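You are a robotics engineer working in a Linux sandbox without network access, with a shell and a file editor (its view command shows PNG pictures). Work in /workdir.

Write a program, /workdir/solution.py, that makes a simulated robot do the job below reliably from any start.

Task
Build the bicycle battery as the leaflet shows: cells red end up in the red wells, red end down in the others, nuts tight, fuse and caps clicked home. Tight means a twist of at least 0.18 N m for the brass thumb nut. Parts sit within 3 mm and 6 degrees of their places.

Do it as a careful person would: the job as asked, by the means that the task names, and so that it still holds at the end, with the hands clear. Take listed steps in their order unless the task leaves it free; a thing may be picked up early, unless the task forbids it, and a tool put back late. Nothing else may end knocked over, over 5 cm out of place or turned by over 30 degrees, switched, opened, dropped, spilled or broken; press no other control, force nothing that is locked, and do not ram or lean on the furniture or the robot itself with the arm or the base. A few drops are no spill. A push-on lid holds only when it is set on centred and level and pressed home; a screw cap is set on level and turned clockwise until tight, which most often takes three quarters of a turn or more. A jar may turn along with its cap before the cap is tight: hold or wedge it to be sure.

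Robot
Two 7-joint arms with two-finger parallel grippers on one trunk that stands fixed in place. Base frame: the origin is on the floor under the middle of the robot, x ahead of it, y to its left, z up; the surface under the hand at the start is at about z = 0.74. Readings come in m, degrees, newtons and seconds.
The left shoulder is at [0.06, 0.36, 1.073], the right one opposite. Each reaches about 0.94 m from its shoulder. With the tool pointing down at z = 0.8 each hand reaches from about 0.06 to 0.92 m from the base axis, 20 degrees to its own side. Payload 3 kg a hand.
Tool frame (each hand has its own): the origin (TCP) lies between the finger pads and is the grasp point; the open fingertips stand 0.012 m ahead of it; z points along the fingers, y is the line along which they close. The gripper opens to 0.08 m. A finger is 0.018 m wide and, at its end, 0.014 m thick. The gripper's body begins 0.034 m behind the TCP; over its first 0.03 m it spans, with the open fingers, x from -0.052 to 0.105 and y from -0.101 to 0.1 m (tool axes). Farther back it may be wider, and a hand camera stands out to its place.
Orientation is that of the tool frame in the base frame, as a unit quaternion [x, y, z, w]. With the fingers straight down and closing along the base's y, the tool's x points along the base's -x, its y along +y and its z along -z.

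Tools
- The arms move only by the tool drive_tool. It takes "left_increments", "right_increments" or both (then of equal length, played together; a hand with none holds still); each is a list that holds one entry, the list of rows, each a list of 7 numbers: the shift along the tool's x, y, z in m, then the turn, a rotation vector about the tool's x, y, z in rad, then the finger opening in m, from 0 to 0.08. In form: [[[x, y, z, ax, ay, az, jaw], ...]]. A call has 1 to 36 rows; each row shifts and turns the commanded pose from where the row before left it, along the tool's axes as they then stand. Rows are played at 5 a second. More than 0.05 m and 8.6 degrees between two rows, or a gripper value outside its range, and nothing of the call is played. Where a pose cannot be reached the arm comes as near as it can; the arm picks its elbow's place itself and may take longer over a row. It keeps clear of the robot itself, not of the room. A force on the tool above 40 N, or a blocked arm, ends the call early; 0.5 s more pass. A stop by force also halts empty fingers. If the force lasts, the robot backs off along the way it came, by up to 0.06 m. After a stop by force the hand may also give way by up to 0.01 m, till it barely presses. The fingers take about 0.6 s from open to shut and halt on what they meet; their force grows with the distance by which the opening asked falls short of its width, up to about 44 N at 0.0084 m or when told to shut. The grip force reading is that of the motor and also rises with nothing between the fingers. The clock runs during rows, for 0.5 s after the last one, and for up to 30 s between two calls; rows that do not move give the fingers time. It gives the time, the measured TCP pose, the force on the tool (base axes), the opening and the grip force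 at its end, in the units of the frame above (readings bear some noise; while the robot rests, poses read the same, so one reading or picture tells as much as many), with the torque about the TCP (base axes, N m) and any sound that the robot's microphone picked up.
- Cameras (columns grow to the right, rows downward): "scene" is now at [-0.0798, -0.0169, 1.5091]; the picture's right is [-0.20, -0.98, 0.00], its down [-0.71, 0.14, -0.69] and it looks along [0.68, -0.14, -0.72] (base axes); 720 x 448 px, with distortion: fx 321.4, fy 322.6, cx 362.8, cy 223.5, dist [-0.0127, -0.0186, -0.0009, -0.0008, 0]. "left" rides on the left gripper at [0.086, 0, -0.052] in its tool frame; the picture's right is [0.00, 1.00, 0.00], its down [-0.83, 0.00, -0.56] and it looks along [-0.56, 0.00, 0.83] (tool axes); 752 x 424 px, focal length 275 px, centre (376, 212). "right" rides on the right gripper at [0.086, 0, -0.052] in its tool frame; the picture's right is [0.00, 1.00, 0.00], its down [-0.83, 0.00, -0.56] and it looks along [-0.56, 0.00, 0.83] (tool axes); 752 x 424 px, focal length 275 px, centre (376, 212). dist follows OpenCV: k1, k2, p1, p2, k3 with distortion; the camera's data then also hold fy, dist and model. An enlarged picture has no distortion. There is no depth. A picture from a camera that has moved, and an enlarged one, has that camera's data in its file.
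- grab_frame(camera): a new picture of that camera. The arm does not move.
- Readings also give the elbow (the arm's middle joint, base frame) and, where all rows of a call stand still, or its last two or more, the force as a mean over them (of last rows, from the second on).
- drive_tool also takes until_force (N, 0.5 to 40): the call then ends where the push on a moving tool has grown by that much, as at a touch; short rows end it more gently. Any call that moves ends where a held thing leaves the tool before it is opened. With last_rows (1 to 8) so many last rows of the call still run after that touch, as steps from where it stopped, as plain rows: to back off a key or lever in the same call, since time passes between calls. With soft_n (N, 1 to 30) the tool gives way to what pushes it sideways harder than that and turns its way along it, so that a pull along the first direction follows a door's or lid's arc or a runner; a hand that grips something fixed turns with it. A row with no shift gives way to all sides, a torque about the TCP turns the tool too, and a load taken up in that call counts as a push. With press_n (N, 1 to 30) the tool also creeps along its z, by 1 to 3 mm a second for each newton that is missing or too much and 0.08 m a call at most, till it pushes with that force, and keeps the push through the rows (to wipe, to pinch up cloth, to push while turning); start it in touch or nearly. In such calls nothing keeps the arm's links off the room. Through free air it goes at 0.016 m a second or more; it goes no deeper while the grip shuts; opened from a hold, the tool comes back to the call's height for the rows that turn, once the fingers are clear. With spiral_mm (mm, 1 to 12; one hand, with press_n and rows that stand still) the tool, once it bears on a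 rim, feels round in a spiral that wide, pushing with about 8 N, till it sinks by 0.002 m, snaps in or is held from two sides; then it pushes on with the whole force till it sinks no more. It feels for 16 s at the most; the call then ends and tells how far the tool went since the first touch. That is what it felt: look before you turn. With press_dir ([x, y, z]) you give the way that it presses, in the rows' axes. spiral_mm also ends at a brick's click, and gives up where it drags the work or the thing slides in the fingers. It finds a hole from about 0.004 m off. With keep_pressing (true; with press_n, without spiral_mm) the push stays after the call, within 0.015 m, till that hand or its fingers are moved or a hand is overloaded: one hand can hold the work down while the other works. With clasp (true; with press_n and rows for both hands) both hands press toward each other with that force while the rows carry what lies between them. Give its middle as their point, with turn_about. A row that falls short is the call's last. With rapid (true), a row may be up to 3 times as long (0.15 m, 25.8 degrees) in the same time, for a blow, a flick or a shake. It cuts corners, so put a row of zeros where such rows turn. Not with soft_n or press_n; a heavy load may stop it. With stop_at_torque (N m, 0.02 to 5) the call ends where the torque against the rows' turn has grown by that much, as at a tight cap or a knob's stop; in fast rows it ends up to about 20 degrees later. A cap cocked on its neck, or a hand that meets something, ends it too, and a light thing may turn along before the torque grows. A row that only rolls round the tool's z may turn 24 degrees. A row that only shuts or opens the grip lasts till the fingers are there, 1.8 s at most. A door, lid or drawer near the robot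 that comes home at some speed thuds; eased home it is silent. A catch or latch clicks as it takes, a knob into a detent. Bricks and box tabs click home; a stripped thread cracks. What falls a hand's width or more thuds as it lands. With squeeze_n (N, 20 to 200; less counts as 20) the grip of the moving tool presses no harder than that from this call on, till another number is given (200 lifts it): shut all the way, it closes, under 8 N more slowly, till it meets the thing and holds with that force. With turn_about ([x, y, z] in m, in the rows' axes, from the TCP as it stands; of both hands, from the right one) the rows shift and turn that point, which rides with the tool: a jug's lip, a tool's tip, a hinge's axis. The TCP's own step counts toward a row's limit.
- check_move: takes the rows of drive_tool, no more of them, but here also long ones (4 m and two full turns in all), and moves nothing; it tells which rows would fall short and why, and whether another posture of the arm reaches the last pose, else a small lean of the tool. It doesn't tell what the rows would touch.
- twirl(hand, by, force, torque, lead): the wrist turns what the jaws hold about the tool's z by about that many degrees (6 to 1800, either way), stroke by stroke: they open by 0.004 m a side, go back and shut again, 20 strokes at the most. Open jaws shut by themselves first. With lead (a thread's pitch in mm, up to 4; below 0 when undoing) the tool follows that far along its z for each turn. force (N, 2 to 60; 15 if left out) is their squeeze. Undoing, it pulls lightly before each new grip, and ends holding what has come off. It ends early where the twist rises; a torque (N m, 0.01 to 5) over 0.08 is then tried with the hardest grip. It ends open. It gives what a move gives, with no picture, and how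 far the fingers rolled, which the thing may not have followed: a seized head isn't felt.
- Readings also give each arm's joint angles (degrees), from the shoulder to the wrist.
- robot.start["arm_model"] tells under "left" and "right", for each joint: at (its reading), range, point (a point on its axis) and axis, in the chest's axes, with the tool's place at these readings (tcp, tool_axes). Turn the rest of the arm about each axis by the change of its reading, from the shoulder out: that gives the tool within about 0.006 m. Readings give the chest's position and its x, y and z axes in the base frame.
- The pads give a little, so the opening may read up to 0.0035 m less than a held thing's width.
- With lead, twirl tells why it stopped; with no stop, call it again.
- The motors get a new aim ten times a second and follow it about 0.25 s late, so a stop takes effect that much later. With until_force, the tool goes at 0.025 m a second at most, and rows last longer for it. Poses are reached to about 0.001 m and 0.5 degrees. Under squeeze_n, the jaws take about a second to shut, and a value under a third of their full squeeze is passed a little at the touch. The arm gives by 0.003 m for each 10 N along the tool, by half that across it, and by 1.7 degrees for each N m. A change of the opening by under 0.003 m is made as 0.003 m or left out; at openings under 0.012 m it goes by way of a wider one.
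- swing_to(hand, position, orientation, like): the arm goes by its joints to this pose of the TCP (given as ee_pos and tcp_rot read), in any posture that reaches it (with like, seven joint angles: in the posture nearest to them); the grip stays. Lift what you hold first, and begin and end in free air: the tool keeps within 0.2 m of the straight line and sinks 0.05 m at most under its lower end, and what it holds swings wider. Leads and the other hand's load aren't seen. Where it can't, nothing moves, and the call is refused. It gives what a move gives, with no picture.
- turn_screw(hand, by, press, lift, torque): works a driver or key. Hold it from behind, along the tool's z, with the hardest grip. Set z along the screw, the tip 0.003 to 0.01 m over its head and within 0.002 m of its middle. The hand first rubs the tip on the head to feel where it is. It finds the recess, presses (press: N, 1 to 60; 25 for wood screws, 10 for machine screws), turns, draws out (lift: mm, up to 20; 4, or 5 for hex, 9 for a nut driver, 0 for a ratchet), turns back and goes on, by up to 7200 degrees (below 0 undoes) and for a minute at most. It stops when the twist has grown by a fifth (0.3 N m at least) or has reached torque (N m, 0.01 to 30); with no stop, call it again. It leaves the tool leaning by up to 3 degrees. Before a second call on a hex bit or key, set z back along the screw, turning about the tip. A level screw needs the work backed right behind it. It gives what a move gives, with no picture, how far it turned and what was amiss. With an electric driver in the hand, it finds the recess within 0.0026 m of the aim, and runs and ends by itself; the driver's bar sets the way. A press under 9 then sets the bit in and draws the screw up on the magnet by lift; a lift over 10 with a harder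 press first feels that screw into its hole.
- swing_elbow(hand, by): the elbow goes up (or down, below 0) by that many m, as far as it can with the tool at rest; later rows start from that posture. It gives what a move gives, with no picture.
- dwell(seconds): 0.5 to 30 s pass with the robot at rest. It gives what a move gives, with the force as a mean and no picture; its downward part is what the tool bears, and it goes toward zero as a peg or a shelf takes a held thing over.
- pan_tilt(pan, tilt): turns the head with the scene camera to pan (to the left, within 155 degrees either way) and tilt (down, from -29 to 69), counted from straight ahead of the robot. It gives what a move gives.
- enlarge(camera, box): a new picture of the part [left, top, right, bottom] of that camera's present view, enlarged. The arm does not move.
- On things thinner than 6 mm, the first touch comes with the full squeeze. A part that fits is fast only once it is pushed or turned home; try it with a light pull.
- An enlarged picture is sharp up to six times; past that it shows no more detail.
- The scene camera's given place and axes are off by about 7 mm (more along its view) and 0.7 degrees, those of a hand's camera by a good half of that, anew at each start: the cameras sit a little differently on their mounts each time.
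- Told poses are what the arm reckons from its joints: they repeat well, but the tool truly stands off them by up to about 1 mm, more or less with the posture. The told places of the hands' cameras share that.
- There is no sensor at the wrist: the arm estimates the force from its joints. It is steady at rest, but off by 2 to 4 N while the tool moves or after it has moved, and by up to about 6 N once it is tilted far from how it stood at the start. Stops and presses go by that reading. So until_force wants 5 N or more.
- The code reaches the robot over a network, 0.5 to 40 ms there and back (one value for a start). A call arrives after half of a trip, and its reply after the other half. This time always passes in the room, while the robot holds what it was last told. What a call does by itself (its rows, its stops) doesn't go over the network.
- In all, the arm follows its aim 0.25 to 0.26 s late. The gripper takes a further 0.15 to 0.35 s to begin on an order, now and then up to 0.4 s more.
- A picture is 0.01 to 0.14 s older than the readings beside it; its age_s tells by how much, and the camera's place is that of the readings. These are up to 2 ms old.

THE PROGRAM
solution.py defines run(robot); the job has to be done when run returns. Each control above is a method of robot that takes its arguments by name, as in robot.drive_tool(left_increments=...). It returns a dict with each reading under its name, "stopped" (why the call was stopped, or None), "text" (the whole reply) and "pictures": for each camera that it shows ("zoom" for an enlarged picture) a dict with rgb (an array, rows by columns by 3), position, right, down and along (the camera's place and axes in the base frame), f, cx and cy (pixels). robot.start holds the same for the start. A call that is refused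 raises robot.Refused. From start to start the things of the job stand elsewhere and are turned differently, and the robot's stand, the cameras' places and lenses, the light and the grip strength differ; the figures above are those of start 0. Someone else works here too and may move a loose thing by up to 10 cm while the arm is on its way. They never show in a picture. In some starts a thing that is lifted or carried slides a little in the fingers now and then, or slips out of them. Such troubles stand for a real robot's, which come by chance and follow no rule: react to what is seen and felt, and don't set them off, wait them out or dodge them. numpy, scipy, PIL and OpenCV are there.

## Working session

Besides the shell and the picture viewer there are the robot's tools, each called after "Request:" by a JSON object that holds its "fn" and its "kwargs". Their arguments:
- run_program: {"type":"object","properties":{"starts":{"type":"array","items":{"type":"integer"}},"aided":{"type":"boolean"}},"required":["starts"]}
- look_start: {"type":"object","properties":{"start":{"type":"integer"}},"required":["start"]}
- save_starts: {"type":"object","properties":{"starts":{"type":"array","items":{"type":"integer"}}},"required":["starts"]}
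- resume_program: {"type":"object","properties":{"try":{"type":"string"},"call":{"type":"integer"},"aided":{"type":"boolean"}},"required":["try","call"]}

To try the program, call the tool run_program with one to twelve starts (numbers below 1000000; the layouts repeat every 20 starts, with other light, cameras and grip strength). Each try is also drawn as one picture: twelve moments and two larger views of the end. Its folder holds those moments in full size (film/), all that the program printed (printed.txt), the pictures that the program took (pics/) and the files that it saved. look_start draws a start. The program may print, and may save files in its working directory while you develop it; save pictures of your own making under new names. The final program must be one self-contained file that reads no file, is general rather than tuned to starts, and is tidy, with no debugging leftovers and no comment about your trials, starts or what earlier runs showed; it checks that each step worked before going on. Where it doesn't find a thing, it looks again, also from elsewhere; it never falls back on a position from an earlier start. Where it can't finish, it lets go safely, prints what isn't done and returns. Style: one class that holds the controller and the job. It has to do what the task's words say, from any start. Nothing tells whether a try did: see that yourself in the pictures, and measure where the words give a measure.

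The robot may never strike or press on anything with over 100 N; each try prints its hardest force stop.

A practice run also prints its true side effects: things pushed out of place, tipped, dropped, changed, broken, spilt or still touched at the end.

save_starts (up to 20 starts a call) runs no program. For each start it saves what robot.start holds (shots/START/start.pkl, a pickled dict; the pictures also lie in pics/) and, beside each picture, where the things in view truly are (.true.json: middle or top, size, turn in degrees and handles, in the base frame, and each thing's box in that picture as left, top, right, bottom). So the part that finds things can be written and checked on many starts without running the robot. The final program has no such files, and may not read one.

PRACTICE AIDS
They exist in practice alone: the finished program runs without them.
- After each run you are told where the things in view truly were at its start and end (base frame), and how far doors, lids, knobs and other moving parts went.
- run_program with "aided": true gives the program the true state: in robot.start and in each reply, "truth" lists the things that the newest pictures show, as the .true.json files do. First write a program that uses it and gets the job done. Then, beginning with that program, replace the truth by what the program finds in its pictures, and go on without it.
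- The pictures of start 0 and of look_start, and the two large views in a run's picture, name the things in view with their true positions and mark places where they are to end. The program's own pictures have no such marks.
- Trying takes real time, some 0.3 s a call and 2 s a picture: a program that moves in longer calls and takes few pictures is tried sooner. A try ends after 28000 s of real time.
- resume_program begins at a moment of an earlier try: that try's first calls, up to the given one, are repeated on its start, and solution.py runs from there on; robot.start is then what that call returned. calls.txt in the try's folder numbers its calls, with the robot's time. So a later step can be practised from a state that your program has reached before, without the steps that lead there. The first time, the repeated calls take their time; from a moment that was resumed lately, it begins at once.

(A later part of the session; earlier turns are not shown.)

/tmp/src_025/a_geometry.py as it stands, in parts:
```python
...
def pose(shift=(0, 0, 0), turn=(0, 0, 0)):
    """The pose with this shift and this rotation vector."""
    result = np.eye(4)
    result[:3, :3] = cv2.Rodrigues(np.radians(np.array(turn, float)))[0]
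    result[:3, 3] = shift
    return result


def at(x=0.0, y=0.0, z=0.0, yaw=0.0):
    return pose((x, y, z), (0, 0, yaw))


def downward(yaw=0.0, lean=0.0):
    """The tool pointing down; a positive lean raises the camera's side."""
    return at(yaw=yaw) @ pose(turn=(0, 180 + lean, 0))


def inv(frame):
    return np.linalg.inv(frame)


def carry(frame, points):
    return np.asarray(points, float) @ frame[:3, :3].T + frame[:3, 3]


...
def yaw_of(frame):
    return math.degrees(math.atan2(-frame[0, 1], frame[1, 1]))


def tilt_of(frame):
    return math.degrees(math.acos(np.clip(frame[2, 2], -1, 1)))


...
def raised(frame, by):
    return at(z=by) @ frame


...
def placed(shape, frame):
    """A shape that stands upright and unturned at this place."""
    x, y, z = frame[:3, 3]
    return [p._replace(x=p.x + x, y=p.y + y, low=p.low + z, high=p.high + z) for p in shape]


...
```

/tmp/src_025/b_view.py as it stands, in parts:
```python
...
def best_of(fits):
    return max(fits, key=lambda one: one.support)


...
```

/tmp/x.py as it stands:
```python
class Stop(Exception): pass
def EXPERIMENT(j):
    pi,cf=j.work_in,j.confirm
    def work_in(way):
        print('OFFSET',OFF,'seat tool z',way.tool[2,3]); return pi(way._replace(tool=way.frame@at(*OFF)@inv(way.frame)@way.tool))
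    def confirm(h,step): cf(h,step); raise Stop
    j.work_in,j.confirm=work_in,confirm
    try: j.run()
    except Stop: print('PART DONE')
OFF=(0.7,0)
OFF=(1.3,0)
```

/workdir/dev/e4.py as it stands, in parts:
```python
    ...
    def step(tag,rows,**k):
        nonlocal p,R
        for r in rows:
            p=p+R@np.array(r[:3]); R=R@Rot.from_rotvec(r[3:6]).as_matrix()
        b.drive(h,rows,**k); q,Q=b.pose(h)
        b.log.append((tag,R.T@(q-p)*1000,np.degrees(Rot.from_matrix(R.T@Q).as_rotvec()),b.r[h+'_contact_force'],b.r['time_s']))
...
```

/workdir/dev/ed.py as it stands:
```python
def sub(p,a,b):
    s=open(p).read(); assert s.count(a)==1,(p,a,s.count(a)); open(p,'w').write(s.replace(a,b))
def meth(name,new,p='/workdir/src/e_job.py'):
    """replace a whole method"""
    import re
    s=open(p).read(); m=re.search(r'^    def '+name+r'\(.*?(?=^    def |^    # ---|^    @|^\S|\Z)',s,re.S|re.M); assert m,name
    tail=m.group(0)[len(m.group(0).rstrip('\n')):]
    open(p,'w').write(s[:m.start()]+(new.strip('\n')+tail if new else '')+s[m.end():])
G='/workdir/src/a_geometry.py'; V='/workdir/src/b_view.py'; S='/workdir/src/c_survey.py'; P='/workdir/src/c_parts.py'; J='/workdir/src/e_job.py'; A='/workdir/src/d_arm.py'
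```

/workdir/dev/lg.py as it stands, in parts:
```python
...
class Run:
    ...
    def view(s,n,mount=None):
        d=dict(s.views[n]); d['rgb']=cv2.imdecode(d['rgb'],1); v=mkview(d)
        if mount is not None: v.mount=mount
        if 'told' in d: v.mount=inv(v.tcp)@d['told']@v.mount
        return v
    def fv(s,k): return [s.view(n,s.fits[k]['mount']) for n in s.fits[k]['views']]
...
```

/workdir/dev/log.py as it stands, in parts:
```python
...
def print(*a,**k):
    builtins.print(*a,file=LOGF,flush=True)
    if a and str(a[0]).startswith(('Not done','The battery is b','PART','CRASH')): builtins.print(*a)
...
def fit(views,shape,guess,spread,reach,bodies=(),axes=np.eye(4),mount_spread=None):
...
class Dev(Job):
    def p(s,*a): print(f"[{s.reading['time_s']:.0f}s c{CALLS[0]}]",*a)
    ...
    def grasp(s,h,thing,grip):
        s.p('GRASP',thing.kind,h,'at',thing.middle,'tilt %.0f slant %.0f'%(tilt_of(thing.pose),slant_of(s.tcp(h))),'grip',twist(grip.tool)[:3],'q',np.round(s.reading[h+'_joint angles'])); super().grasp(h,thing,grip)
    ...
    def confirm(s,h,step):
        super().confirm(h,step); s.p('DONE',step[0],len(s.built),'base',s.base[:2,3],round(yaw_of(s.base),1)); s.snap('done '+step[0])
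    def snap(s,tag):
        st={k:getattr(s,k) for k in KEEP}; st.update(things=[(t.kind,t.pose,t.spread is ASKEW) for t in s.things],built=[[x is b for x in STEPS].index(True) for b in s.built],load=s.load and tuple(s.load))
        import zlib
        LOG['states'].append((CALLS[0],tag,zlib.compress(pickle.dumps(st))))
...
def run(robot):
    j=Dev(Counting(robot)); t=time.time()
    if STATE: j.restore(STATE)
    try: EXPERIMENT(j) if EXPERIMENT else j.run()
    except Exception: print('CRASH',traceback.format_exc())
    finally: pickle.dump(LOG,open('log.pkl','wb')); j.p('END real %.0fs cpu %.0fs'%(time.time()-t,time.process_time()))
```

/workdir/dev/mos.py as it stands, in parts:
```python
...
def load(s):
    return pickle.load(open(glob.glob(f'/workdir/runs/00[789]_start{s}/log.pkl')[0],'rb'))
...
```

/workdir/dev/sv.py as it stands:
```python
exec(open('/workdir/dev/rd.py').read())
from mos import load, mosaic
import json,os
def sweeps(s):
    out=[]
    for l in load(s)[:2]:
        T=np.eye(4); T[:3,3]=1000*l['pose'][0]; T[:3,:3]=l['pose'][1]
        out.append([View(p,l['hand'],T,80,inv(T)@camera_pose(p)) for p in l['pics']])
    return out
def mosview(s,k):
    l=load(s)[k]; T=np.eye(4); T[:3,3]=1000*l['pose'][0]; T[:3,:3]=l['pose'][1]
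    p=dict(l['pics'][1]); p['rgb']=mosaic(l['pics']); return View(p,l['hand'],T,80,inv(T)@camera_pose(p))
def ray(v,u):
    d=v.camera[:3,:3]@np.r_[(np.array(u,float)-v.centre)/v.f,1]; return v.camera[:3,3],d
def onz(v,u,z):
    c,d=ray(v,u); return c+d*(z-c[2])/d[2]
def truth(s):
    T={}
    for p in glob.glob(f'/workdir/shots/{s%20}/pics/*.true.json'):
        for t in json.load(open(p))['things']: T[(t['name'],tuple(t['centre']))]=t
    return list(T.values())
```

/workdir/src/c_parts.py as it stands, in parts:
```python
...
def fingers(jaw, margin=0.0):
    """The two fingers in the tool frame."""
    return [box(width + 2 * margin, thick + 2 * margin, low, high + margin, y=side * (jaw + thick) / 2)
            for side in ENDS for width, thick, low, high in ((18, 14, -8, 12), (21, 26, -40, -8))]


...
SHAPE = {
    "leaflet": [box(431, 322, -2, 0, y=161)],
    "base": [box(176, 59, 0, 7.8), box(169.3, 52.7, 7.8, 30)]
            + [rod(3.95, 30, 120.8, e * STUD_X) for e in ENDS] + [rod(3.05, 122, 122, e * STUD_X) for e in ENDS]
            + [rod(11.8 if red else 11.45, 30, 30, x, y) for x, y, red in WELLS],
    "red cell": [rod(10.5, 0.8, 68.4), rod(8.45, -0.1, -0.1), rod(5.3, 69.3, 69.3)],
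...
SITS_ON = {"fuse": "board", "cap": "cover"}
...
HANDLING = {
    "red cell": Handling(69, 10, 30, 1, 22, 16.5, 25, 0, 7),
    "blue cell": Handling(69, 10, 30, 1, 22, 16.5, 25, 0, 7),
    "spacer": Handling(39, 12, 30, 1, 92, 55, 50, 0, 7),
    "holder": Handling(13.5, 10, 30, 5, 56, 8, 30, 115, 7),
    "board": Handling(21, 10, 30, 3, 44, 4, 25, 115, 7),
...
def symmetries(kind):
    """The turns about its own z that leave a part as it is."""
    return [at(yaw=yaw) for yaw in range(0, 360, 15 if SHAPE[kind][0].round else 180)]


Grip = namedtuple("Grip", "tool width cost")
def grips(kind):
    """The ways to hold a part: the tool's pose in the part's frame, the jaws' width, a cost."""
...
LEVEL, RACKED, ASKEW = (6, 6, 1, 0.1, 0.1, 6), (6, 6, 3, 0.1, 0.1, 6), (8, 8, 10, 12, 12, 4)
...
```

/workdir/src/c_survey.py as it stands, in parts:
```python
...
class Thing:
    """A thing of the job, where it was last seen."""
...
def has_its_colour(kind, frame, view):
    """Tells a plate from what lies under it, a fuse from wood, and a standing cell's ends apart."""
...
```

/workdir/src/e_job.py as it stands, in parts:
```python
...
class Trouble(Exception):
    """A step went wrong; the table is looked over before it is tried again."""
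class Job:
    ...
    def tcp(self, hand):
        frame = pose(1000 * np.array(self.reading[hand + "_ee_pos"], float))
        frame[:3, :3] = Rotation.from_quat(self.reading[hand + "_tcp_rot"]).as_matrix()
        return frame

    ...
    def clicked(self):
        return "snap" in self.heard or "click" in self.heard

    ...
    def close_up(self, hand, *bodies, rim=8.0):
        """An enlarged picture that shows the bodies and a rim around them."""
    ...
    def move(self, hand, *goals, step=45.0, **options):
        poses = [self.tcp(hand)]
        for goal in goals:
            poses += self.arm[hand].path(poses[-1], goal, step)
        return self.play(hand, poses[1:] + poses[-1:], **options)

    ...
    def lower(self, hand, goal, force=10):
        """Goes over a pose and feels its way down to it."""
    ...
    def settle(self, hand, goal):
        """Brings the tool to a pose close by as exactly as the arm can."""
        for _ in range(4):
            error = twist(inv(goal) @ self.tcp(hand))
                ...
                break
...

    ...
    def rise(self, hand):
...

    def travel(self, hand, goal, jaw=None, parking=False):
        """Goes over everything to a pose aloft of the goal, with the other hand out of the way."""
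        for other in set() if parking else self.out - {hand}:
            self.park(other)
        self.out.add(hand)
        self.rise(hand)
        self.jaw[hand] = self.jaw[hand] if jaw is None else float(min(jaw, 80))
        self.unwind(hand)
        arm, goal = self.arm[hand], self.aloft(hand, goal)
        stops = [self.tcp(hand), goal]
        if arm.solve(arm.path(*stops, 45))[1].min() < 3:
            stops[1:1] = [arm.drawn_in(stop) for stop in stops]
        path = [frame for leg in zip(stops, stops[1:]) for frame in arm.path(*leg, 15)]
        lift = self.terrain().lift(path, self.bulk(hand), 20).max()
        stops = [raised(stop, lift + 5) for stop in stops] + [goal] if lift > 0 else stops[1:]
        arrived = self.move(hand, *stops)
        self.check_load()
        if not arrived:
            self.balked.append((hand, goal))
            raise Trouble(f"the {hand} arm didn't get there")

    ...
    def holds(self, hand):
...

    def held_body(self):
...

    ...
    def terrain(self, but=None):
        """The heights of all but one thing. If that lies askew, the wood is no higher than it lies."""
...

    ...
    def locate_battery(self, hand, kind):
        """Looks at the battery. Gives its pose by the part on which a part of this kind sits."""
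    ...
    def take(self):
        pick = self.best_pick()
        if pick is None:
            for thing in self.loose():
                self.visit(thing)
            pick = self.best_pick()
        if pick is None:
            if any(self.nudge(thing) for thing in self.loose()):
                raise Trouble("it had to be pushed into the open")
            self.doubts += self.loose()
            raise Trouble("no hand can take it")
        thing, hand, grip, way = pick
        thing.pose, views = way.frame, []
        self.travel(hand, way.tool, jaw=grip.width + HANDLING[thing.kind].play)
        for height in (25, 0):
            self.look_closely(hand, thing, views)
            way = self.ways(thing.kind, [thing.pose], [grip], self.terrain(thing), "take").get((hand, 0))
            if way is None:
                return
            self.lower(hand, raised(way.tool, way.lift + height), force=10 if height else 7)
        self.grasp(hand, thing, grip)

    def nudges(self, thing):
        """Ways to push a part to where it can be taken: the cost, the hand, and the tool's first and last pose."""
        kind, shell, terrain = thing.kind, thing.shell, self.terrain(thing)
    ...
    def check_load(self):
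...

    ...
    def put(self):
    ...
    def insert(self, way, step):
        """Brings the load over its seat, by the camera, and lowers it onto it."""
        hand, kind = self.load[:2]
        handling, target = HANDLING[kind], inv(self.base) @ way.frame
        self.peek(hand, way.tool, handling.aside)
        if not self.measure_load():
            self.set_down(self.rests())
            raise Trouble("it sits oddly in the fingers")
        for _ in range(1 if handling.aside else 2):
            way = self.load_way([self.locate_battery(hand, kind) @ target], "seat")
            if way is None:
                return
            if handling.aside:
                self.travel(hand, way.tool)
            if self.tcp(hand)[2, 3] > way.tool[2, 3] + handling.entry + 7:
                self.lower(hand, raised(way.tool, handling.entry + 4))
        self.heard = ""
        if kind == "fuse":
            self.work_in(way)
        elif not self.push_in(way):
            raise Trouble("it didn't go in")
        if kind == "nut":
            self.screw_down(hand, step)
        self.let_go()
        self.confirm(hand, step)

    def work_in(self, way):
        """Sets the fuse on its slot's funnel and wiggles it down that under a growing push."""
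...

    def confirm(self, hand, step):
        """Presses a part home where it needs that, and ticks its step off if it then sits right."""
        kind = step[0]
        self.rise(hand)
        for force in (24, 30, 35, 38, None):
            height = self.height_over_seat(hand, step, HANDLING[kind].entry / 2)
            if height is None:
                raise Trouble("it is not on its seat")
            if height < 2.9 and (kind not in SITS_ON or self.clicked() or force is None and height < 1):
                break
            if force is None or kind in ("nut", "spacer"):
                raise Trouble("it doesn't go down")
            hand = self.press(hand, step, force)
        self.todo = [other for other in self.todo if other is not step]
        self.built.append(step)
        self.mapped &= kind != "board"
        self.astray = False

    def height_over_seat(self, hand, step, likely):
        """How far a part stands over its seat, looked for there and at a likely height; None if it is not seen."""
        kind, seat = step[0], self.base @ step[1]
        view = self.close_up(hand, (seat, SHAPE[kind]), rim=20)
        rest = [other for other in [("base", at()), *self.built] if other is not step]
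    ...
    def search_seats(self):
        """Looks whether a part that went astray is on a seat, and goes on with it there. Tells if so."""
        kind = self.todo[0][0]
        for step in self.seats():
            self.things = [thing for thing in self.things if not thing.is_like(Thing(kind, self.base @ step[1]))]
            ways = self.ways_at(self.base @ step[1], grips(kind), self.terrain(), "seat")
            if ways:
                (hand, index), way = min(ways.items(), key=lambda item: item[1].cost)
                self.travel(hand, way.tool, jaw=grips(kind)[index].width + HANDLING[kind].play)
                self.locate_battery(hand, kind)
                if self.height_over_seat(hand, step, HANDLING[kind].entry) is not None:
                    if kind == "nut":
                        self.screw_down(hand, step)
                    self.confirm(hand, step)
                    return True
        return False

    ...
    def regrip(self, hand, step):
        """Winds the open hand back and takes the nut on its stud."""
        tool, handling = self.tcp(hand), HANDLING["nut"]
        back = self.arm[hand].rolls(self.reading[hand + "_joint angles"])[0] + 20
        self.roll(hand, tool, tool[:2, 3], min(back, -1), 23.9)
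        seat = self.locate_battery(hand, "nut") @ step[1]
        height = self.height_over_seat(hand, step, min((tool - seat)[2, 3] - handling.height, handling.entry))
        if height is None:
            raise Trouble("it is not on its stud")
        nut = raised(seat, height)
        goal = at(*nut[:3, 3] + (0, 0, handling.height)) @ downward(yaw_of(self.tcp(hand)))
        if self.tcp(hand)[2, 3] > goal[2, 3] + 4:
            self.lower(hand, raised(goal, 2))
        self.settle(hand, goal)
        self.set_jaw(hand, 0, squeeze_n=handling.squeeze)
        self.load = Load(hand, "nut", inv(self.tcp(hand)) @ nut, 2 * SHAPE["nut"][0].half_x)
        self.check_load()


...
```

```bash
cd /workdir && sed -n '/OFFSET/,$p' runs/038*/log.txt | grep -v locate_b | sed 's/rot=.*jaw/ /' | cut -c1-170 | head -30; python3 dev/lg.py 028_start114 state 350; echo "OFF=(1.3,0)" >> /tmp/x.py;  ./mk dev/log.py /tmp/state.py /tmp/x.py
```

```text
OFFSET (0.7, 0) seat tool z 845.3197776847402
      play c385 work_in left ok=False {'until_force': 7} z=851.2 err=[ 0.23 -0.33 11.88]  =18.4/28N stopped in row 8 (left hand): the force on the tool changed by as much
      play c386 work_in left ok=False {'until_force': 18} z=849.5 err=[ 1.83 -0.83 20.18]  =18.4/28N stopped in row 30 (left hand): the force on the tool changed by as mu
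      play c387 work_in left ok=False {'until_force': 18} z=849.7 err=[ 0.93 -0.43 20.38]  =18.4/29N stopped in row 30 (left hand): the force on the tool changed by as mu
      play c388 work_in left ok=False {'until_force': 18} z=849.5 err=[ 1.93 -1.03 20.18]  =18.0/28N stopped in row 30 (left hand): the force on the tool changed by as mu
      fit#10 height_over_seat v6 s=0.32 n=84 d=[0.38 1.3  0.38] r=[ 0.02 -0.04 -0.03]
      fit#11 height_over_seat v6 s=0.28 n=108 d=[-0.18 -0.03  1.51] r=[-0.   -0.16  0.01]
      fit#12 height_over_seat v6 s=0.88 n=106 d=[1.72 0.62 0.47] r=[-1.84  5.73  6.5 ]
      fit#13 height_over_seat v6 s=0.84 n=106 d=[ 1.53 -0.23  0.72] r=[-1.01 -5.7   6.62]
      fit#14 height_over_seat v6 s=0.28 n=110 d=[-1.25 -0.56  1.16] r=[ 0.32 -1.85 -2.81]
      fit#15 height_over_seat v6 s=0.37 n=95 d=[ 0.87 -0.75 -0.39] r=[-2.91 -1.7  -1.12]
[671s c393]    swing left [40.6, 42.6, 5.0, 86.8, -68.3, 24.4, 85.9] -> [64.0, 39.6, -23.7, 91.4, -33.9, 16.6, 65.2]
[679s c396]    swing right [27.6, -62.2, -42.7, 140.6, -37.0, 93.1, 32.0] -> [-35.0, -40.7, -0.7, 143.8, -0.8, 76.7, -5.1]
      play c399 press right ok=False {'until_force': 24} z=865.3 err=[ 2.64 -1.53 28.9 ]  =0.0/21N stopped in row 28 (right hand): the force on the tool changed by as muc
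      fit#18 height_over_seat v8 s=0.39 n=92 d=[0.4  1.81 1.06] r=[-0.02 -0.42 -0.04]
      fit#19 height_over_seat v8 s=0.33 n=102 d=[0.02 0.47 0.93] r=[0.04 0.   0.04]
      fit#20 height_over_seat v8 s=0.51 n=89 d=[ 0.13  0.29 -2.3 ] r=[-4.33  7.45  3.15]
      fit#21 height_over_seat v8 s=0.88 n=118 d=[0.72 0.98 0.4 ] r=[-9.13 -0.76  6.94]
      fit#22 height_over_seat v8 s=0.30 n=111 d=[ 0.73 -0.19  0.47] r=[-0.14  0.7   1.37]
      fit#23 height_over_seat v8 s=0.19 n=112 d=[ 0.46 -0.39  0.38] r=[-1.63 -2.22 -2.62]
      play c404 press right ok=False {'until_force': 30} z=864.5 err=[ 1.62 -0.43 28.1 ]  =0.0/22N stopped in row 27 (right hand): the force on the tool changed by as muc
      fit#26 height_over_seat v10 s=0.37 n=86 d=[0.5  1.47 0.85] r=[-0.11 -0.31  0.02]
      fit#27 height_over_seat v10 s=0.35 n=98 d=[0.36 0.69 1.34] r=[ 0.03 -0.3   0.01]
      fit#28 height_over_seat v10 s=0.38 n=106 d=[ 0.42 -0.64  0.06] r=[-0.09  3.21  1.  ]
      fit#29 height_over_seat v10 s=0.99 n=122 d=[0.37 1.23 1.01] r=[-9.15  3.67  5.36]
      fit#30 height_over_seat v10 s=0.35 n=108 d=[0.23 0.06 0.08] r=[-1.62  0.94  0.44]
      fit#31 height_over_seat v10 s=0.29 n=117 d=[-1.15 -0.11  0.86] r=[-5.56  3.42 -2.65]
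      play c409 press right ok=False {'until_force': 35} z=863.5 err=[ 4.   -1.24 27.1 ]  =0.0/22N stopped in row 29 (right hand): the force on the tool changed by as muc
      fit#34 height_over_seat v12 s=0.36 n=86 d=[-0.14  0.07  0.4 ] r=[0.07 0.06 0.14]
      fit#35 height_over_seat v12 s=0.50 n=112 d=[-0.26 -0.79  2.65] r=[ 0.06 -0.42  0.03]
```

Request:
{"fn": "resume_program", "kwargs": {"try": "028_start114", "call": 350}}

```text
start 114: the program ran to its end; ended at 594 s after 31 calls; force stops 0; side effects: none; picture: runs/039_start114/film.png
truly, at the start (base frame, m): battery base middle [0.436, -0.086, 0.801], turned 178.0 degrees; lithium cell middle [0.544, 0.107, 0.78], turned -120.0 degrees; lithium cell middle [0.612, 0.227, 0.78], turned -120.0 degrees; lithium cell middle [0.61, 0.122, 0.78], turned -120.0 degrees; lithium cell middle [0.589, 0.187, 0.78], turned -120.0 degrees; lithium cell middle [0.587, 0.082, 0.78], turned -120.0 degrees; lithium cell middle [0.656, 0.202, 0.78], turned -120.0 degrees; lithium cell middle [0.567, 0.147, 0.78], turned -120.0 degrees; lithium cell middle [0.564, 0.042, 0.78], turned -120.0 degrees; lithium cell middle [0.633, 0.162, 0.78], turned -120.0 degrees; lithium cell middle [0.521, 0.067, 0.78], turned -120.0 degrees; cell holder middle [0.343, -0.358, 0.759], turned -99.0 degrees; contact board middle [0.511, -0.35, 0.765], turned -90.0 degrees; battery cover middle [0.647, -0.419, 0.797], turned -60.0 degrees; spacer tube middle [0.663, -0.038, 0.758], turned -64.0 degrees; spacer tube middle [0.346, 0.033, 0.758], turned -126.0 degrees
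truly, at the end (base frame, m): battery base middle [0.437, -0.087, 0.801], turned 178.0 degrees; lithium cell middle [0.386, -0.097, 0.783], turned 163.0 degrees; lithium cell middle [0.486, -0.101, 0.783], turned -107.0 degrees; lithium cell middle [0.461, -0.1, 0.783], turned -137.0 degrees; lithium cell middle [0.436, -0.099, 0.783], turned -137.0 degrees; lithium cell middle [0.411, -0.098, 0.783], turned -168.0 degrees; cell holder middle [0.437, -0.087, 0.812], turned 178.0 degrees; contact board middle [0.436, -0.087, 0.826], turned -2.0 degrees; battery cover middle [0.647, -0.419, 0.797], turned -60.0 degrees; spacer tube middle [0.363, -0.084, 0.788], turned 172.0 degrees; blade fuse middle [0.435, -0.087, 0.837], turned 178.0 degrees; brass thumb nut middle [0.364, 0.1, 0.746], turned -93.0 degrees; brass thumb nut middle [0.43, 0.067, 0.746], turned 56.0 degrees; socket cap middle [0.459, 0.005, 0.747], turned 124.0 degrees; socket cap middle [0.334, -0.361, 0.747], turned 146.0 degrees; fuse block middle [0.543, -0.194, 0.747], turned -84.0 degrees
PART DONE
```

```bash
cd /workdir && sed -n '/OFFSET/,$p' runs/039*/log.txt | grep -v locate_b | sed 's/rot=.*jaw/ /' | cut -c1-170 | head -30
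```

```text
OFFSET (1.3, 0) seat tool z 847.4589337008188
      play c370 work_in right ok=False {'until_force': 7} z=854.7 err=[ 0.13 -0.18 13.24]  =4.4/23N stopped in row 3 (right hand): the force on the tool changed by as muc
      play c371 work_in right ok=False {'until_force': 18} z=854.3 err=[ 0.03 -0.18 22.84]  =4.4/24N stopped in row 28 (right hand): the force on the tool changed by as m
      play c372 work_in right ok=False {'until_force': 18} z=854.3 err=[ 0.33 -0.38 22.84]  =4.4/23N stopped in row 28 (right hand): the force on the tool changed by as m
      play c373 work_in right ok=False {'until_force': 18} z=854.3 err=[ 0.83 -0.58 22.84]  =4.4/23N stopped in row 27 (right hand): the force on the tool changed by as m
      fit#10 height_over_seat v6 s=0.61 n=66 d=[-0.24 -0.4  -0.37] r=[0.04 0.03 0.1 ]
      fit#11 height_over_seat v6 s=0.64 n=85 d=[-0.14 -0.49 -1.98] r=[ 0.26 -0.    0.09]
      fit#12 height_over_seat v6 s=0.50 n=109 d=[-1.1  -0.69  1.54] r=[1.58 0.91 0.11]
      fit#13 height_over_seat v6 s=0.69 n=93 d=[-3.3  -0.56 -0.04] r=[1.28 0.45 0.12]
      fit#14 height_over_seat v6 s=0.85 n=82 d=[-1.41 -0.65  0.39] r=[1.39 3.56 0.43]
      fit#15 height_over_seat v6 s=0.98 n=82 d=[ 0.15 -0.68  2.23] r=[1.22 3.93 0.66]
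      >> ['heard: snap']
      play c379 press right ok=False {'until_force': 24} z=858.5 err=[ 6.06  0.36 22.1 ]  =0.0/18N stopped in row 30 (right hand): the force on the tool changed by as muc
      fit#18 height_over_seat v8 s=0.91 n=93 d=[-1.54  0.25  0.31] r=[-0.34  0.4   0.1 ]
      fit#19 height_over_seat v8 s=0.91 n=93 d=[-1.54  0.18 -2.89] r=[-0.36  0.4   0.1 ]
[594s c381] DONE fuse 15 base [436.19 -87.94] 177.8
PART DONE
[594s c381] END real 109s cpu 2s
```

```bash
cd /workdir && cat > /tmp/t.py <<'E'
import sys; sys.argv=['x']; exec(open('/workdir/dev/lg.py').read())
R=Run('037'); f=R.fits[9]; board=f['pose']; held=inv(R.fv(5)[0].tcp)@R.fits[5]['pose']
sock=placed(SHAPE['board'][1:3],at(z=78))
print('board yaw',yaw_of(board))
for n in list(range(6,16))+[22]:
    v=R.view(n,f['mount']); fuse=v.tcp@held
    g=fit([v],SHAPE['fuse'],fuse,(0.15,0.3,0.15,0.4,0.15,0.3),1,[],v.tcp)
    o=[(g.pose,SHAPE['fuse'])]
    h=fit([v],sock,board,(1,0.5,0.5,0.05,0.05,0.1),1.5,o,board)
    print(n,'fuse s %.2f'%g.support,'fuse rel board',carry(inv(board),g.pose[:3,3])[:2],'holder s %.2f n %d'%(h.support,h.count),carry(inv(board),h.pose[:3,3]),'fuse rel holder',carry(inv(h.pose),g.pose[:3,3])[:2])
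E
python3 /tmp/t.py; for r in 025 026 028; do for d in runs/${r}_*; do echo -n "$d "; awk '/GRASP fuse/{g=$0} /INSERT fuse/{match($0,/slant [0-9]+/); printf "%s ",substr($0,RSTART,RLENGTH); p=1} p&&/snap/{printf "SNAP "} p&&/push_in/{match($0,/err=\[[^]]*\]/); split(substr($0,RSTART+5,RLENGTH-6),a," "); match($0,/jaw=[0-9]+/); printf "%s h=%.1f ",substr($0,RSTART,RLENGTH),a[3]-16} p&&/ press /{printf "P "} /DONE fuse/{exit}' $d/log.txt | cut -c1-150; echo; done; done | grep -v '^$'
```

```text
board yaw -104.53278562188366
6 fuse s 0.83 fuse rel board [-3.16  0.45] holder s 0.89 n 123 [-0.22 -0.13  0.2 ] fuse rel holder [-2.94  0.57]
7 fuse s 0.97 fuse rel board [3.47 0.53] holder s 0.93 n 123 [-0.21 -0.06  0.  ] fuse rel holder [3.68 0.58]
8 fuse s 0.74 fuse rel board [-2.52  0.31] holder s 0.98 n 123 [-0.65 -0.03  0.06] fuse rel holder [-1.86  0.33]
9 fuse s 0.95 fuse rel board [2.7  0.16] holder s 0.95 n 123 [-0.61 -0.    0.05] fuse rel holder [3.31 0.15]
10 fuse s 0.73 fuse rel board [-1.32  0.19] holder s 0.89 n 119 [-0.72 -0.18  0.11] fuse rel holder [-0.59  0.37]
11 fuse s 0.78 fuse rel board [2.47 0.6 ] holder s 0.90 n 123 [-0.74  0.03  0.16] fuse rel holder [3.21 0.57]
12 fuse s 0.70 fuse rel board [-0.66  0.29] holder s 0.87 n 119 [-0.71  0.   -0.01] fuse rel holder [0.05 0.29]
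13 fuse s 0.79 fuse rel board [2.05 0.56] holder s 0.97 n 104 [-0.61 -0.13  0.06] fuse rel holder [2.66 0.7 ]
14 fuse s 0.71 fuse rel board [-0.22 -0.16] holder s 0.92 n 119 [-0.72 -0.06  0.09] fuse rel holder [ 0.49 -0.1 ]
15 fuse s 0.74 fuse rel board [0.53 1.12] holder s 0.94 n 119 [ 0.48 -0.03  0.07] fuse rel holder [0.04 1.14]
22 fuse s 0.76 fuse rel board [ 0.47 -0.69] holder s 0.92 n 119 [-0.52  0.07  0.02] fuse rel holder [ 0.99 -0.77]
runs/025_start83 
runs/025_start86 
runs/025_start88 
runs/025_start92 
runs/026_start103 slant 45 jaw=18 h=2.0 SNAP P 
runs/026_start104 slant 45 jaw=17 h=1.9 SNAP P 
runs/026_start105 slant 0 jaw=18 h=4.4 P P SNAP P 
runs/026_start106 slant 24 
runs/026_start107 slant 45 jaw=17 h=4.9 SNAP P 
runs/026_start108 slant 45 jaw=17 h=2.8 SNAP P 
runs/026_start109 slant 45 jaw=18 h=1.6 SNAP P 
runs/026_start110 slant 45 jaw=17 h=2.8 SNAP P 
runs/028_start111 slant 0 SNAP jaw=18 h=-0.6 
runs/028_start112 slant 45 jaw=17 h=3.0 SNAP P 
runs/028_start113 slant 45 jaw=18 h=5.6 jaw=18 h=5.3 jaw=18 h=5.2 SNAP P 
runs/028_start114 slant 0 jaw=4 h=6.6 jaw=4 h=6.5 jaw=4 h=6.6 P P P P P P P P P P P P P P P P P P P SNAP P 
runs/028_start115 slant 0 jaw=4 h=1.5 SNAP jaw=4 h=0.6 
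runs/028_start116 slant 45 jaw=18 h=2.6 SNAP P 
runs/028_start117 slant 45 jaw=17 h=2.1 SNAP P 
runs/028_start118 slant 1 jaw=4 h=2.6 jaw=4 h=2.4 jaw=4 h=2.6 P 
runs/028_start119 slant 45 jaw=18 h=4.5 SNAP P 
runs/028_start120 slant 44 jaw=18 h=4.8 P P P P P SNAP P 
runs/028_start121 slant 45 jaw=17 h=4.4 P P SNAP P 
runs/028_start122 slant 45 SNAP jaw=18 h=-0.2 awk: fatal: cannot open file `runs/025_start83/log.txt' for reading: No such file or directory
awk: fatal: cannot open file `runs/025_start86/log.txt' for reading: No such file or directory
awk: fatal: cannot open file `runs/025_start88/log.txt' for reading: No such file or directory
awk: fatal: cannot open file `runs/025_start92/log.txt' for reading: No such file or directory
```

```bash
cd /workdir && cat > /tmp/e.py <<'E'
exec(open('/workdir/dev/ed.py').read())
meth('work_in','''
    def plug_in(self, way):
        """Pushes the fuse into its narrow slot, aimed by a close-up of that; anew while it jams in the mouth."""
        hand, handling = self.load.hand, HANDLING["fuse"]
        socket, height = placed(SHAPE["board"][1:3], at(z=-9.4)), handling.entry
        for aside in (0, 0, 0.7, -0.7, 0):
            self.move(hand, raised(way.tool, height + 3), step=5)
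            view = self.close_up(hand, (way.frame, socket), rim=10)
            found = fit([view], socket, way.frame, (1, 0.5, 0.5, 0.05, 0.05, 0.1), 1.5, [self.held_body()], way.frame)
            tool = at(*(found.pose @ at(aside) - way.frame)[:2, 3]) @ way.tool
            self.settle(hand, raised(tool, height + 2.5))
            self.move(hand, raised(tool, -16), step=2, until_force=handling.push)
            self.check_load()
            height = (self.tcp(hand) - tool)[2, 3]
            if self.clicked() or height < 3.7:
                break
''')
sub(J,'self.work_in(way)','self.plug_in(way)')
meth('confirm','''
    def confirm(self, hand, step):
        """Presses a part home where it needs that, and ticks its step off if it then sits right."""
        kind = step[0]
        self.rise(hand)
        for force in (24, 30, 35, 38, None):
            part = self.find_on_seat(hand, step, HANDLING[kind].entry / 2)
            if part is None:
                raise Trouble("it is not on its seat")
            height = (part - self.base @ step[1])[2, 3]
            if height < 2.9 and (kind not in SITS_ON or self.clicked() or force is None and height < 1):
                break
            if force is None or kind in ("nut", "spacer"):
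                raise Trouble("it doesn't go down")
            if tilt_of(part) > 10:
                return self.take_back(hand, step)
            hand = self.press(hand, step, force)
        self.todo = [other for other in self.todo if other is not step]
        self.built.append(step)
        self.mapped &= kind != "board"
        self.astray = False
''')
meth('height_over_seat','''
    def find_on_seat(self, hand, step, likely):
        """The pose of a part on its seat, looked for there and at a likely height over it; None if it is not seen."""
        kind, seat = step[0], self.base @ step[1]
        view = self.close_up(hand, (seat, SHAPE[kind]), rim=20)
        rest = [other for other in [("base", at()), *self.built] if other is not step]
        others = [(self.base @ place, SHAPE[name]) for name, place in rest]
        others += [thing.body for thing in self.things] + [self.held_body()] * self.holds(hand)
        best = best_of(fit([view], SHAPE[kind], raised(seat, up), (0.6, 0.6, 3, 0.5, 0.5, 0.5), 2.5, others)
                       for up in (0, likely))
        if kind == "fuse" and best.support < 0.75:
            tipped = [seat @ pose((-tip / 12, 0, 4), (0, tip, 0)) for tip in (-24, -12, 12, 24)]
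            best = best_of([best] + [fit([view], SHAPE[kind], one, (2, 2, 2, 5, 5, 5), 2.5, others) for one in tipped])
        return best.pose if best.support > 0.55 and has_its_colour(kind, best.pose, view) else None
''')
meth('press','''
    def hover(self, hand, step, grip):
        """Goes over a seat with this hand or, if need be, the other. Gives the hand and its pose for the grip."""
        kind, seat = step
        ways = self.ways(kind, [self.base @ seat @ turn for turn in symmetries(kind)], [grip], self.terrain(), "seat")
        if not ways:
            raise Trouble("no hand can get at it")
        hand = hand if (hand, 0) in ways else next(iter(ways))[0]
        tool = inv(self.base) @ ways[hand, 0].tool
        self.travel(hand, self.base @ tool, jaw=40)
        return hand, self.locate_battery(hand, kind) @ tool

    def press(self, hand, step, force):
        """Pushes a part down with the shut fingers. Tells which hand did it."""
        top = max(prism.high for prism in SHAPE[step[0]] if prism.x == 0)
        hand, tool = self.hover(hand, step, Grip(at(z=top + 12) @ downward(90), -HANDLING[step[0]].play, 0))
        self.jaw[hand] = 0.0
        self.move(hand, raised(tool, self.tcp(hand)[2, 3] - tool[2, 3]), raised(tool, -22), step=2, until_force=force)
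        self.jaw[hand] = 40.0
        self.rise(hand)
        return hand

    def take_back(self, hand, step):
        """Takes a fuse that stands tipped in its slot's mouth; the jaws set it upright as they shut."""
        grip = grips("fuse")[0]
        hand, tool = self.hover(hand, step, grip)
        self.lower(hand, raised(tool, 5))
        self.things.append(Thing("fuse", raised(tool @ inv(grip.tool), 5), ASKEW))
        self.grasp(hand, self.things[-1], grip)
''')
sub(J,'''        self.rise(hand)
        self.put()
''','''        self.rise(hand)
''')
sub(J,'''        self.grasp(hand, thing, grip)

    def nudges''','''        self.grasp(hand, thing, grip)
        self.put()

    def nudges''')
sub(J,'self.height_over_seat(hand, step, HANDLING[kind].entry) is not None','self.find_on_seat(hand, step, HANDLING[kind].entry) is not None')
sub(J,'''        height = self.height_over_seat(hand, step, min((tool - seat)[2, 3] - handling.height, handling.entry))
        if height is None:
            raise Trouble("it is not on its stud")
        nut = raised(seat, height)
''','''        nut = self.find_on_seat(hand, step, min((tool - seat)[2, 3] - handling.height, handling.entry))
        if nut is None:
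            raise Trouble("it is not on its stud")
        nut = raised(seat, (nut - seat)[2, 3])
''')
sub('/workdir/dev/log.py',"super().confirm(h,step); s.p('DONE',step[0],len(s.built),'base',s.base[:2,3],round(yaw_of(s.base),1)); s.snap('done '+step[0])",
"super().confirm(h,step); s.p('DONE' if not s.load else 'TOOK BACK',step[0],len(s.built),'base',s.base[:2,3],round(yaw_of(s.base),1)); s.snap('done '+step[0])")
sub('/workdir/dev/br',"if m[2][0]=='h' else","if m[2][0]=='f' else")
E
python3 /tmp/e.py
cat > /tmp/x.py <<'E'
class Stop(Exception): pass
def EXPERIMENT(j):
    pi,cf=j.plug_in,j.confirm; n=[0]
    def plug_in(way):
        print('OFFSET',OFF,'seat tool z',way.tool[2,3]); n[0]+=1
        if OFF and n[0]==1:
            hand=j.load.hand; tool=way.frame@at(*OFF)@inv(way.frame)@way.tool
            j.settle(hand,raised(tool,9)); j.move(hand,raised(tool,-16),step=2,until_force=18); return
        return pi(way)
    def confirm(h,step):
        cf(h,step)
        if not j.load: raise Stop
    j.plug_in,j.confirm=plug_in,confirm
    try: j.run()
    except Stop: print('PART DONE')
OFF=None
E
python3 dev/lg.py 028_start120 state 363; ./mk dev/log.py /tmp/state.py /tmp/x.py
```

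```text
(no output)
```

Request:
{"fn": "resume_program", "kwargs": {"try": "028_start120", "call": 363}}

```text
start 120: the program ran to its end; ended at 680 s after 44 calls; force stops 0; side effects: none; picture: runs/040_start120/film.png
truly, at the start (base frame, m): battery base middle [0.638, -0.197, 0.801], turned -105.0 degrees; lithium cell middle [0.685, 0.04, 0.78], turned -105.0 degrees; lithium cell middle [0.721, 0.173, 0.78], turned -105.0 degrees; lithium cell middle [0.746, 0.071, 0.78], turned -105.0 degrees; lithium cell middle [0.709, 0.129, 0.78], turned -105.0 degrees; lithium cell middle [0.734, 0.027, 0.78], turned -105.0 degrees; lithium cell middle [0.769, 0.16, 0.78], turned -105.0 degrees; lithium cell middle [0.697, 0.084, 0.78], turned -105.0 degrees; lithium cell middle [0.722, -0.017, 0.78], turned -105.0 degrees; lithium cell middle [0.757, 0.116, 0.78], turned -105.0 degrees; lithium cell middle [0.673, -0.004, 0.78], turned -105.0 degrees; cell holder middle [0.473, -0.425, 0.759], turned -13.0 degrees; contact board middle [0.593, -0.453, 0.765], turned -104.0 degrees; battery cover middle [0.766, -0.216, 0.797], turned 70.0 degrees; spacer tube middle [0.599, 0.143, 0.758], turned -121.0 degrees; spacer tube middle [0.449, -0.153, 0.758], turned -1.0 degrees
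truly, at the end (base frame, m): battery base middle [0.638, -0.197, 0.801], turned -105.0 degrees; lithium cell middle [0.626, -0.194, 0.783], turned -120.0 degrees; lithium cell middle [0.62, -0.218, 0.783], turned -46.0 degrees; lithium cell middle [0.64, -0.146, 0.783], turned 18.0 degrees; lithium cell middle [0.633, -0.169, 0.783], turned -90.0 degrees; lithium cell middle [0.613, -0.243, 0.783], turned 165.0 degrees; cell holder middle [0.639, -0.197, 0.812], turned 75.0 degrees; contact board middle [0.638, -0.197, 0.826], turned -105.0 degrees; battery cover middle [0.766, -0.216, 0.797], turned 70.0 degrees; blade fuse middle [0.638, -0.197, 0.837], turned 76.0 degrees; brass thumb nut middle [0.457, 0.054, 0.746], turned -89.0 degrees; brass thumb nut middle [0.533, 0.045, 0.746], turned -81.0 degrees; socket cap middle [0.54, -0.05, 0.747], turned 79.0 degrees; socket cap middle [0.555, -0.103, 0.747], turned 38.0 degrees; fuse block middle [0.51, -0.22, 0.747], turned -90.0 degrees; parts board middle [0.553, -0.443, 0.748], turned -104.0 degrees
PART DONE
```

```bash
cd /workdir && sed -n '/OFFSET/,$p' runs/040*/log.txt | grep -v locate_b | sed 's/rot=.*jaw/ /' | cut -c1-130 | head -30; python3 dev/lg.py 028_start114 state 350; echo "OFF=(1.5,0)" >> /tmp/x.py;  ./mk dev/log.py /tmp/state.py /tmp/x.py
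```

```text
OFFSET None seat tool z 845.1610431188323
      fit#10 plug_in v6 s=0.60 n=156 d=[-0.05  0.23  0.01] r=[ 0.01 -0.01  0.  ]
      play c387 plug_in left ok=False {'until_force': 18} z=849.5 err=[-0.02 -0.51 20.34]  =18.4/28N stopped in row 10 (left hand)
      fit#11 plug_in v7 s=0.37 n=134 d=[-0.02  0.89 -0.22] r=[ 0.    0.01 -0.  ]
      play c394 plug_in left ok=False {'until_force': 18} z=848.6 err=[ 0.35  0.13 19.44]  =18.4/28N stopped in row 8 (left hand):
      fit#12 find_on_seat v8 s=0.43 n=75 d=[-0.14  1.09  1.12] r=[ 0.01 -0.11 -0.06]
      fit#13 find_on_seat v8 s=0.90 n=91 d=[0.52 0.96 0.41] r=[ 0.07 -0.16 -0.04]
[660s c399]    swing left [39.9, 41.6, 5.6, 88.2, -70.4, 24.9, 88.0] -> [64.1, 38.6, -24.0, 92.8, -35.9, 16.5, 66.9]
[668s c402]    swing right [27.6, -62.3, -42.6, 140.7, -37.2, 93.1, 31.8] -> [-35.0, -40.7, -0.7, 143.8, -0.8, 76.8, -5.6]
      >> ['heard: snap']
      play c405 press right ok=False {'until_force': 24} z=859.6 err=[ 1.09  0.86 23.2 ]  =0.0/23N stopped in row 30 (right hand):
      fit#16 find_on_seat v10 s=0.99 n=85 d=[-0.22 -0.01  0.84] r=[-0.06 -0.19  0.26]
      fit#17 find_on_seat v10 s=0.59 n=85 d=[-0.31  0.03 -1.16] r=[-0.19 -0.09  0.09]
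[680s c407] DONE fuse 15 base [ 638.16 -196.24] -105.2
PART DONE
[680s c407] END real 110s cpu 2s
```

Request:
{"fn": "resume_program", "kwargs": {"try": "028_start114", "call": 350}}

```text
start 114: the program ran to its end; ended at 630 s after 75 calls; force stops 0; side effects: none; picture: runs/041_start114/film.png
truly, at the start (base frame, m): battery base middle [0.436, -0.086, 0.801], turned 178.0 degrees; lithium cell middle [0.544, 0.107, 0.78], turned -120.0 degrees; lithium cell middle [0.612, 0.227, 0.78], turned -120.0 degrees; lithium cell middle [0.61, 0.122, 0.78], turned -120.0 degrees; lithium cell middle [0.589, 0.187, 0.78], turned -120.0 degrees; lithium cell middle [0.587, 0.082, 0.78], turned -120.0 degrees; lithium cell middle [0.656, 0.202, 0.78], turned -120.0 degrees; lithium cell middle [0.567, 0.147, 0.78], turned -120.0 degrees; lithium cell middle [0.564, 0.042, 0.78], turned -120.0 degrees; lithium cell middle [0.633, 0.162, 0.78], turned -120.0 degrees; lithium cell middle [0.521, 0.067, 0.78], turned -120.0 degrees; cell holder middle [0.343, -0.358, 0.759], turned -99.0 degrees; contact board middle [0.511, -0.35, 0.765], turned -90.0 degrees; battery cover middle [0.647, -0.419, 0.797], turned -60.0 degrees; spacer tube middle [0.663, -0.038, 0.758], turned -64.0 degrees; spacer tube middle [0.346, 0.033, 0.758], turned -126.0 degrees
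truly, at the end (base frame, m): battery base middle [0.435, -0.087, 0.801], turned 178.0 degrees; lithium cell middle [0.385, -0.096, 0.783], turned 163.0 degrees; lithium cell middle [0.485, -0.101, 0.783], turned -107.0 degrees; lithium cell middle [0.46, -0.1, 0.783], turned -137.0 degrees; lithium cell middle [0.435, -0.099, 0.783], turned -137.0 degrees; lithium cell middle [0.41, -0.098, 0.783], turned -168.0 degrees; cell holder middle [0.435, -0.086, 0.812], turned 178.0 degrees; contact board middle [0.435, -0.086, 0.826], turned -2.0 degrees; battery cover middle [0.647, -0.419, 0.797], turned -60.0 degrees; spacer tube middle [0.361, -0.084, 0.788], turned 172.0 degrees; blade fuse middle [0.436, -0.086, 0.837], turned 176.0 degrees; brass thumb nut middle [0.364, 0.1, 0.746], turned -93.0 degrees; brass thumb nut middle [0.43, 0.067, 0.746], turned 56.0 degrees; socket cap middle [0.459, 0.005, 0.747], turned 124.0 degrees; socket cap middle [0.334, -0.361, 0.747], turned 146.0 degrees; fuse block middle [0.543, -0.194, 0.747], turned -84.0 degrees
PART DONE
```

```bash
cd /workdir && sed -n '/OFFSET/,$p' runs/041*/log.txt | grep -v locate_b | sed 's/rot=.*jaw/ /' | cut -c1-130 | head -40
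```

```text
OFFSET (1.5, 0) seat tool z 847.3110090532497
      play c369 plug_in right ok=False {'until_force': 18} z=854.3 err=[-0.45  0.7  22.99]  =4.4/23N stopped in row 6 (right hand)
      fit#10 find_on_seat v6 s=0.54 n=56 d=[-0.36  0.64 -2.56] r=[ 0.15  0.11 -0.04]
      fit#11 find_on_seat v6 s=0.58 n=89 d=[-0.23  0.6   1.26] r=[0.25 0.04 0.  ]
      fit#12 find_on_seat v6 s=0.67 n=108 d=[-1.32  0.62  2.94] r=[ 0.47  3.58 -0.26]
      fit#13 find_on_seat v6 s=0.83 n=103 d=[0.13 0.56 3.51] r=[ 0.59  3.4  -0.14]
      fit#14 find_on_seat v6 s=0.54 n=84 d=[-0.7   0.58  1.05] r=[0.41 1.22 0.19]
      fit#15 find_on_seat v6 s=0.51 n=83 d=[-2.2   0.64 -0.01] r=[ 0.4  -6.36  0.21]
      play c375 press right ok=False {'until_force': 24} z=863.5 err=[ 0.44  0.84 27.1 ]  =0.0/16N stopped in row 24 (right hand):
      fit#18 find_on_seat v8 s=0.23 n=64 d=[ 0.46 -0.14 -1.11] r=[-0.02 -0.02  0.01]
      fit#19 find_on_seat v8 s=0.26 n=108 d=[ 0.34 -0.06  2.16] r=[ 0.05 -0.08  0.06]
      fit#20 find_on_seat v8 s=0.24 n=121 d=[ 1.33 -0.45  1.6 ] r=[ 1.55  0.79 -2.9 ]
      fit#21 find_on_seat v8 s=0.29 n=111 d=[-0.33  1.21  0.17] r=[1.79 0.59 6.21]
      fit#22 find_on_seat v8 s=0.31 n=107 d=[-1.27  0.31 -0.03] r=[ 1.25 -0.55 -1.91]
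      fit#23 find_on_seat v8 s=0.98 n=96 d=[-2.94  2.91 -1.07] r=[0.07 0.81 1.77]
      play c380 lower right ok=True {'until_force': 10} z=851.9 err=[ 0.1  -0.22 -0.5 ]  =40.1/0N None
[578s c380] GRASP fuse right at [434.5  -87.18 845.2 ] tilt 0 slant 0 grip [ 0.  0. 20.] q [ 14.  11.  21. 144.  -9.  26. -46.]
      play c381 grasp right ok=True {'squeeze_n': 40} z=852.0 err=[0.1 0.  0.1]  =18.4/23N None
      fit#26 grasp v10 s=0.93 n=80 d=[0.37 1.79 0.22] r=[ 2.53 -1.5   1.73]
[581s c383] TOOK BACK fuse 14 base [434.72 -87.41] 177.7
[581s c383] INSERT fuse [0. 0.] cost 1.4 lift 1.1 slant 3 held [-1.13  0.2  -0.59]
      fit#27 measure_load v11 s=0.91 n=106 d=[ 0.02  0.01 -0.01] r=[ 0.   -0.09  0.03]
      play c387 lower right ok=True {'until_force': 10} z=856.9 err=[-0.45 -0.2  -0.56]  =18.4/23N None
OFFSET (1.5, 0) seat tool z 846.8569137898614
      fit#32 plug_in v14 s=0.92 n=119 d=[-0.17  0.42  0.42] r=[ 0.    0.   -0.01]
      play c395 plug_in right ok=False {'until_force': 18} z=851.5 err=[ 0.82 -0.11 20.64]  =18.4/23N stopped in row 8 (right hand
      fit#33 plug_in v15 s=0.66 n=100 d=[-0.99 -0.27 -0.27] r=[ 0. -0. -0.]
      play c400 plug_in right ok=False {'until_force': 18} z=851.0 err=[-0.25  0.59 20.14]  =18.4/22N stopped in row 7 (right hand
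      fit#34 plug_in v16 s=0.45 n=96 d=[-0.67 -0.49 -0.52] r=[ 0.  0. -0.]
      play c404 plug_in right ok=False {'until_force': 18} z=850.9 err=[ 0.02  0.44 20.04]  =18.4/23N stopped in row 7 (right hand
      fit#35 plug_in v17 s=0.52 n=100 d=[-0.64 -0.52 -0.28] r=[ 0. -0. -0.]
      play c408 plug_in right ok=False {'until_force': 18} z=851.1 err=[ 0.99  0.81 20.24]  =18.4/23N stopped in row 6 (right hand
      fit#36 plug_in v18 s=0.62 n=100 d=[-1.24 -0.13 -0.16] r=[ 0.  0. -0.]
      play c412 plug_in right ok=False {'until_force': 18} z=850.9 err=[ 0.39  0.35 20.04]  =18.4/23N stopped in row 7 (right hand
      fit#37 find_on_seat v19 s=0.82 n=89 d=[-0.92  0.32  3.26] r=[-0.32 -0.16 -0.29]
      fit#38 find_on_seat v19 s=0.83 n=89 d=[-0.93  0.22  0.09] r=[-0.34 -0.16 -0.29]
      play c418 press right ok=False {'until_force': 24} z=861.6 err=[ 0.28 -0.35 25.2 ]  =0.0/16N stopped in row 25 (right hand):
      fit#41 find_on_seat v21 s=0.96 n=85 d=[1.14 0.7  2.28] r=[ 0.   -0.49 -0.29]
      fit#42 find_on_seat v21 s=0.96 n=85 d=[ 1.14  0.62 -0.9 ] r=[-0.02 -0.48 -0.28]
      >> ['heard: snap']
```

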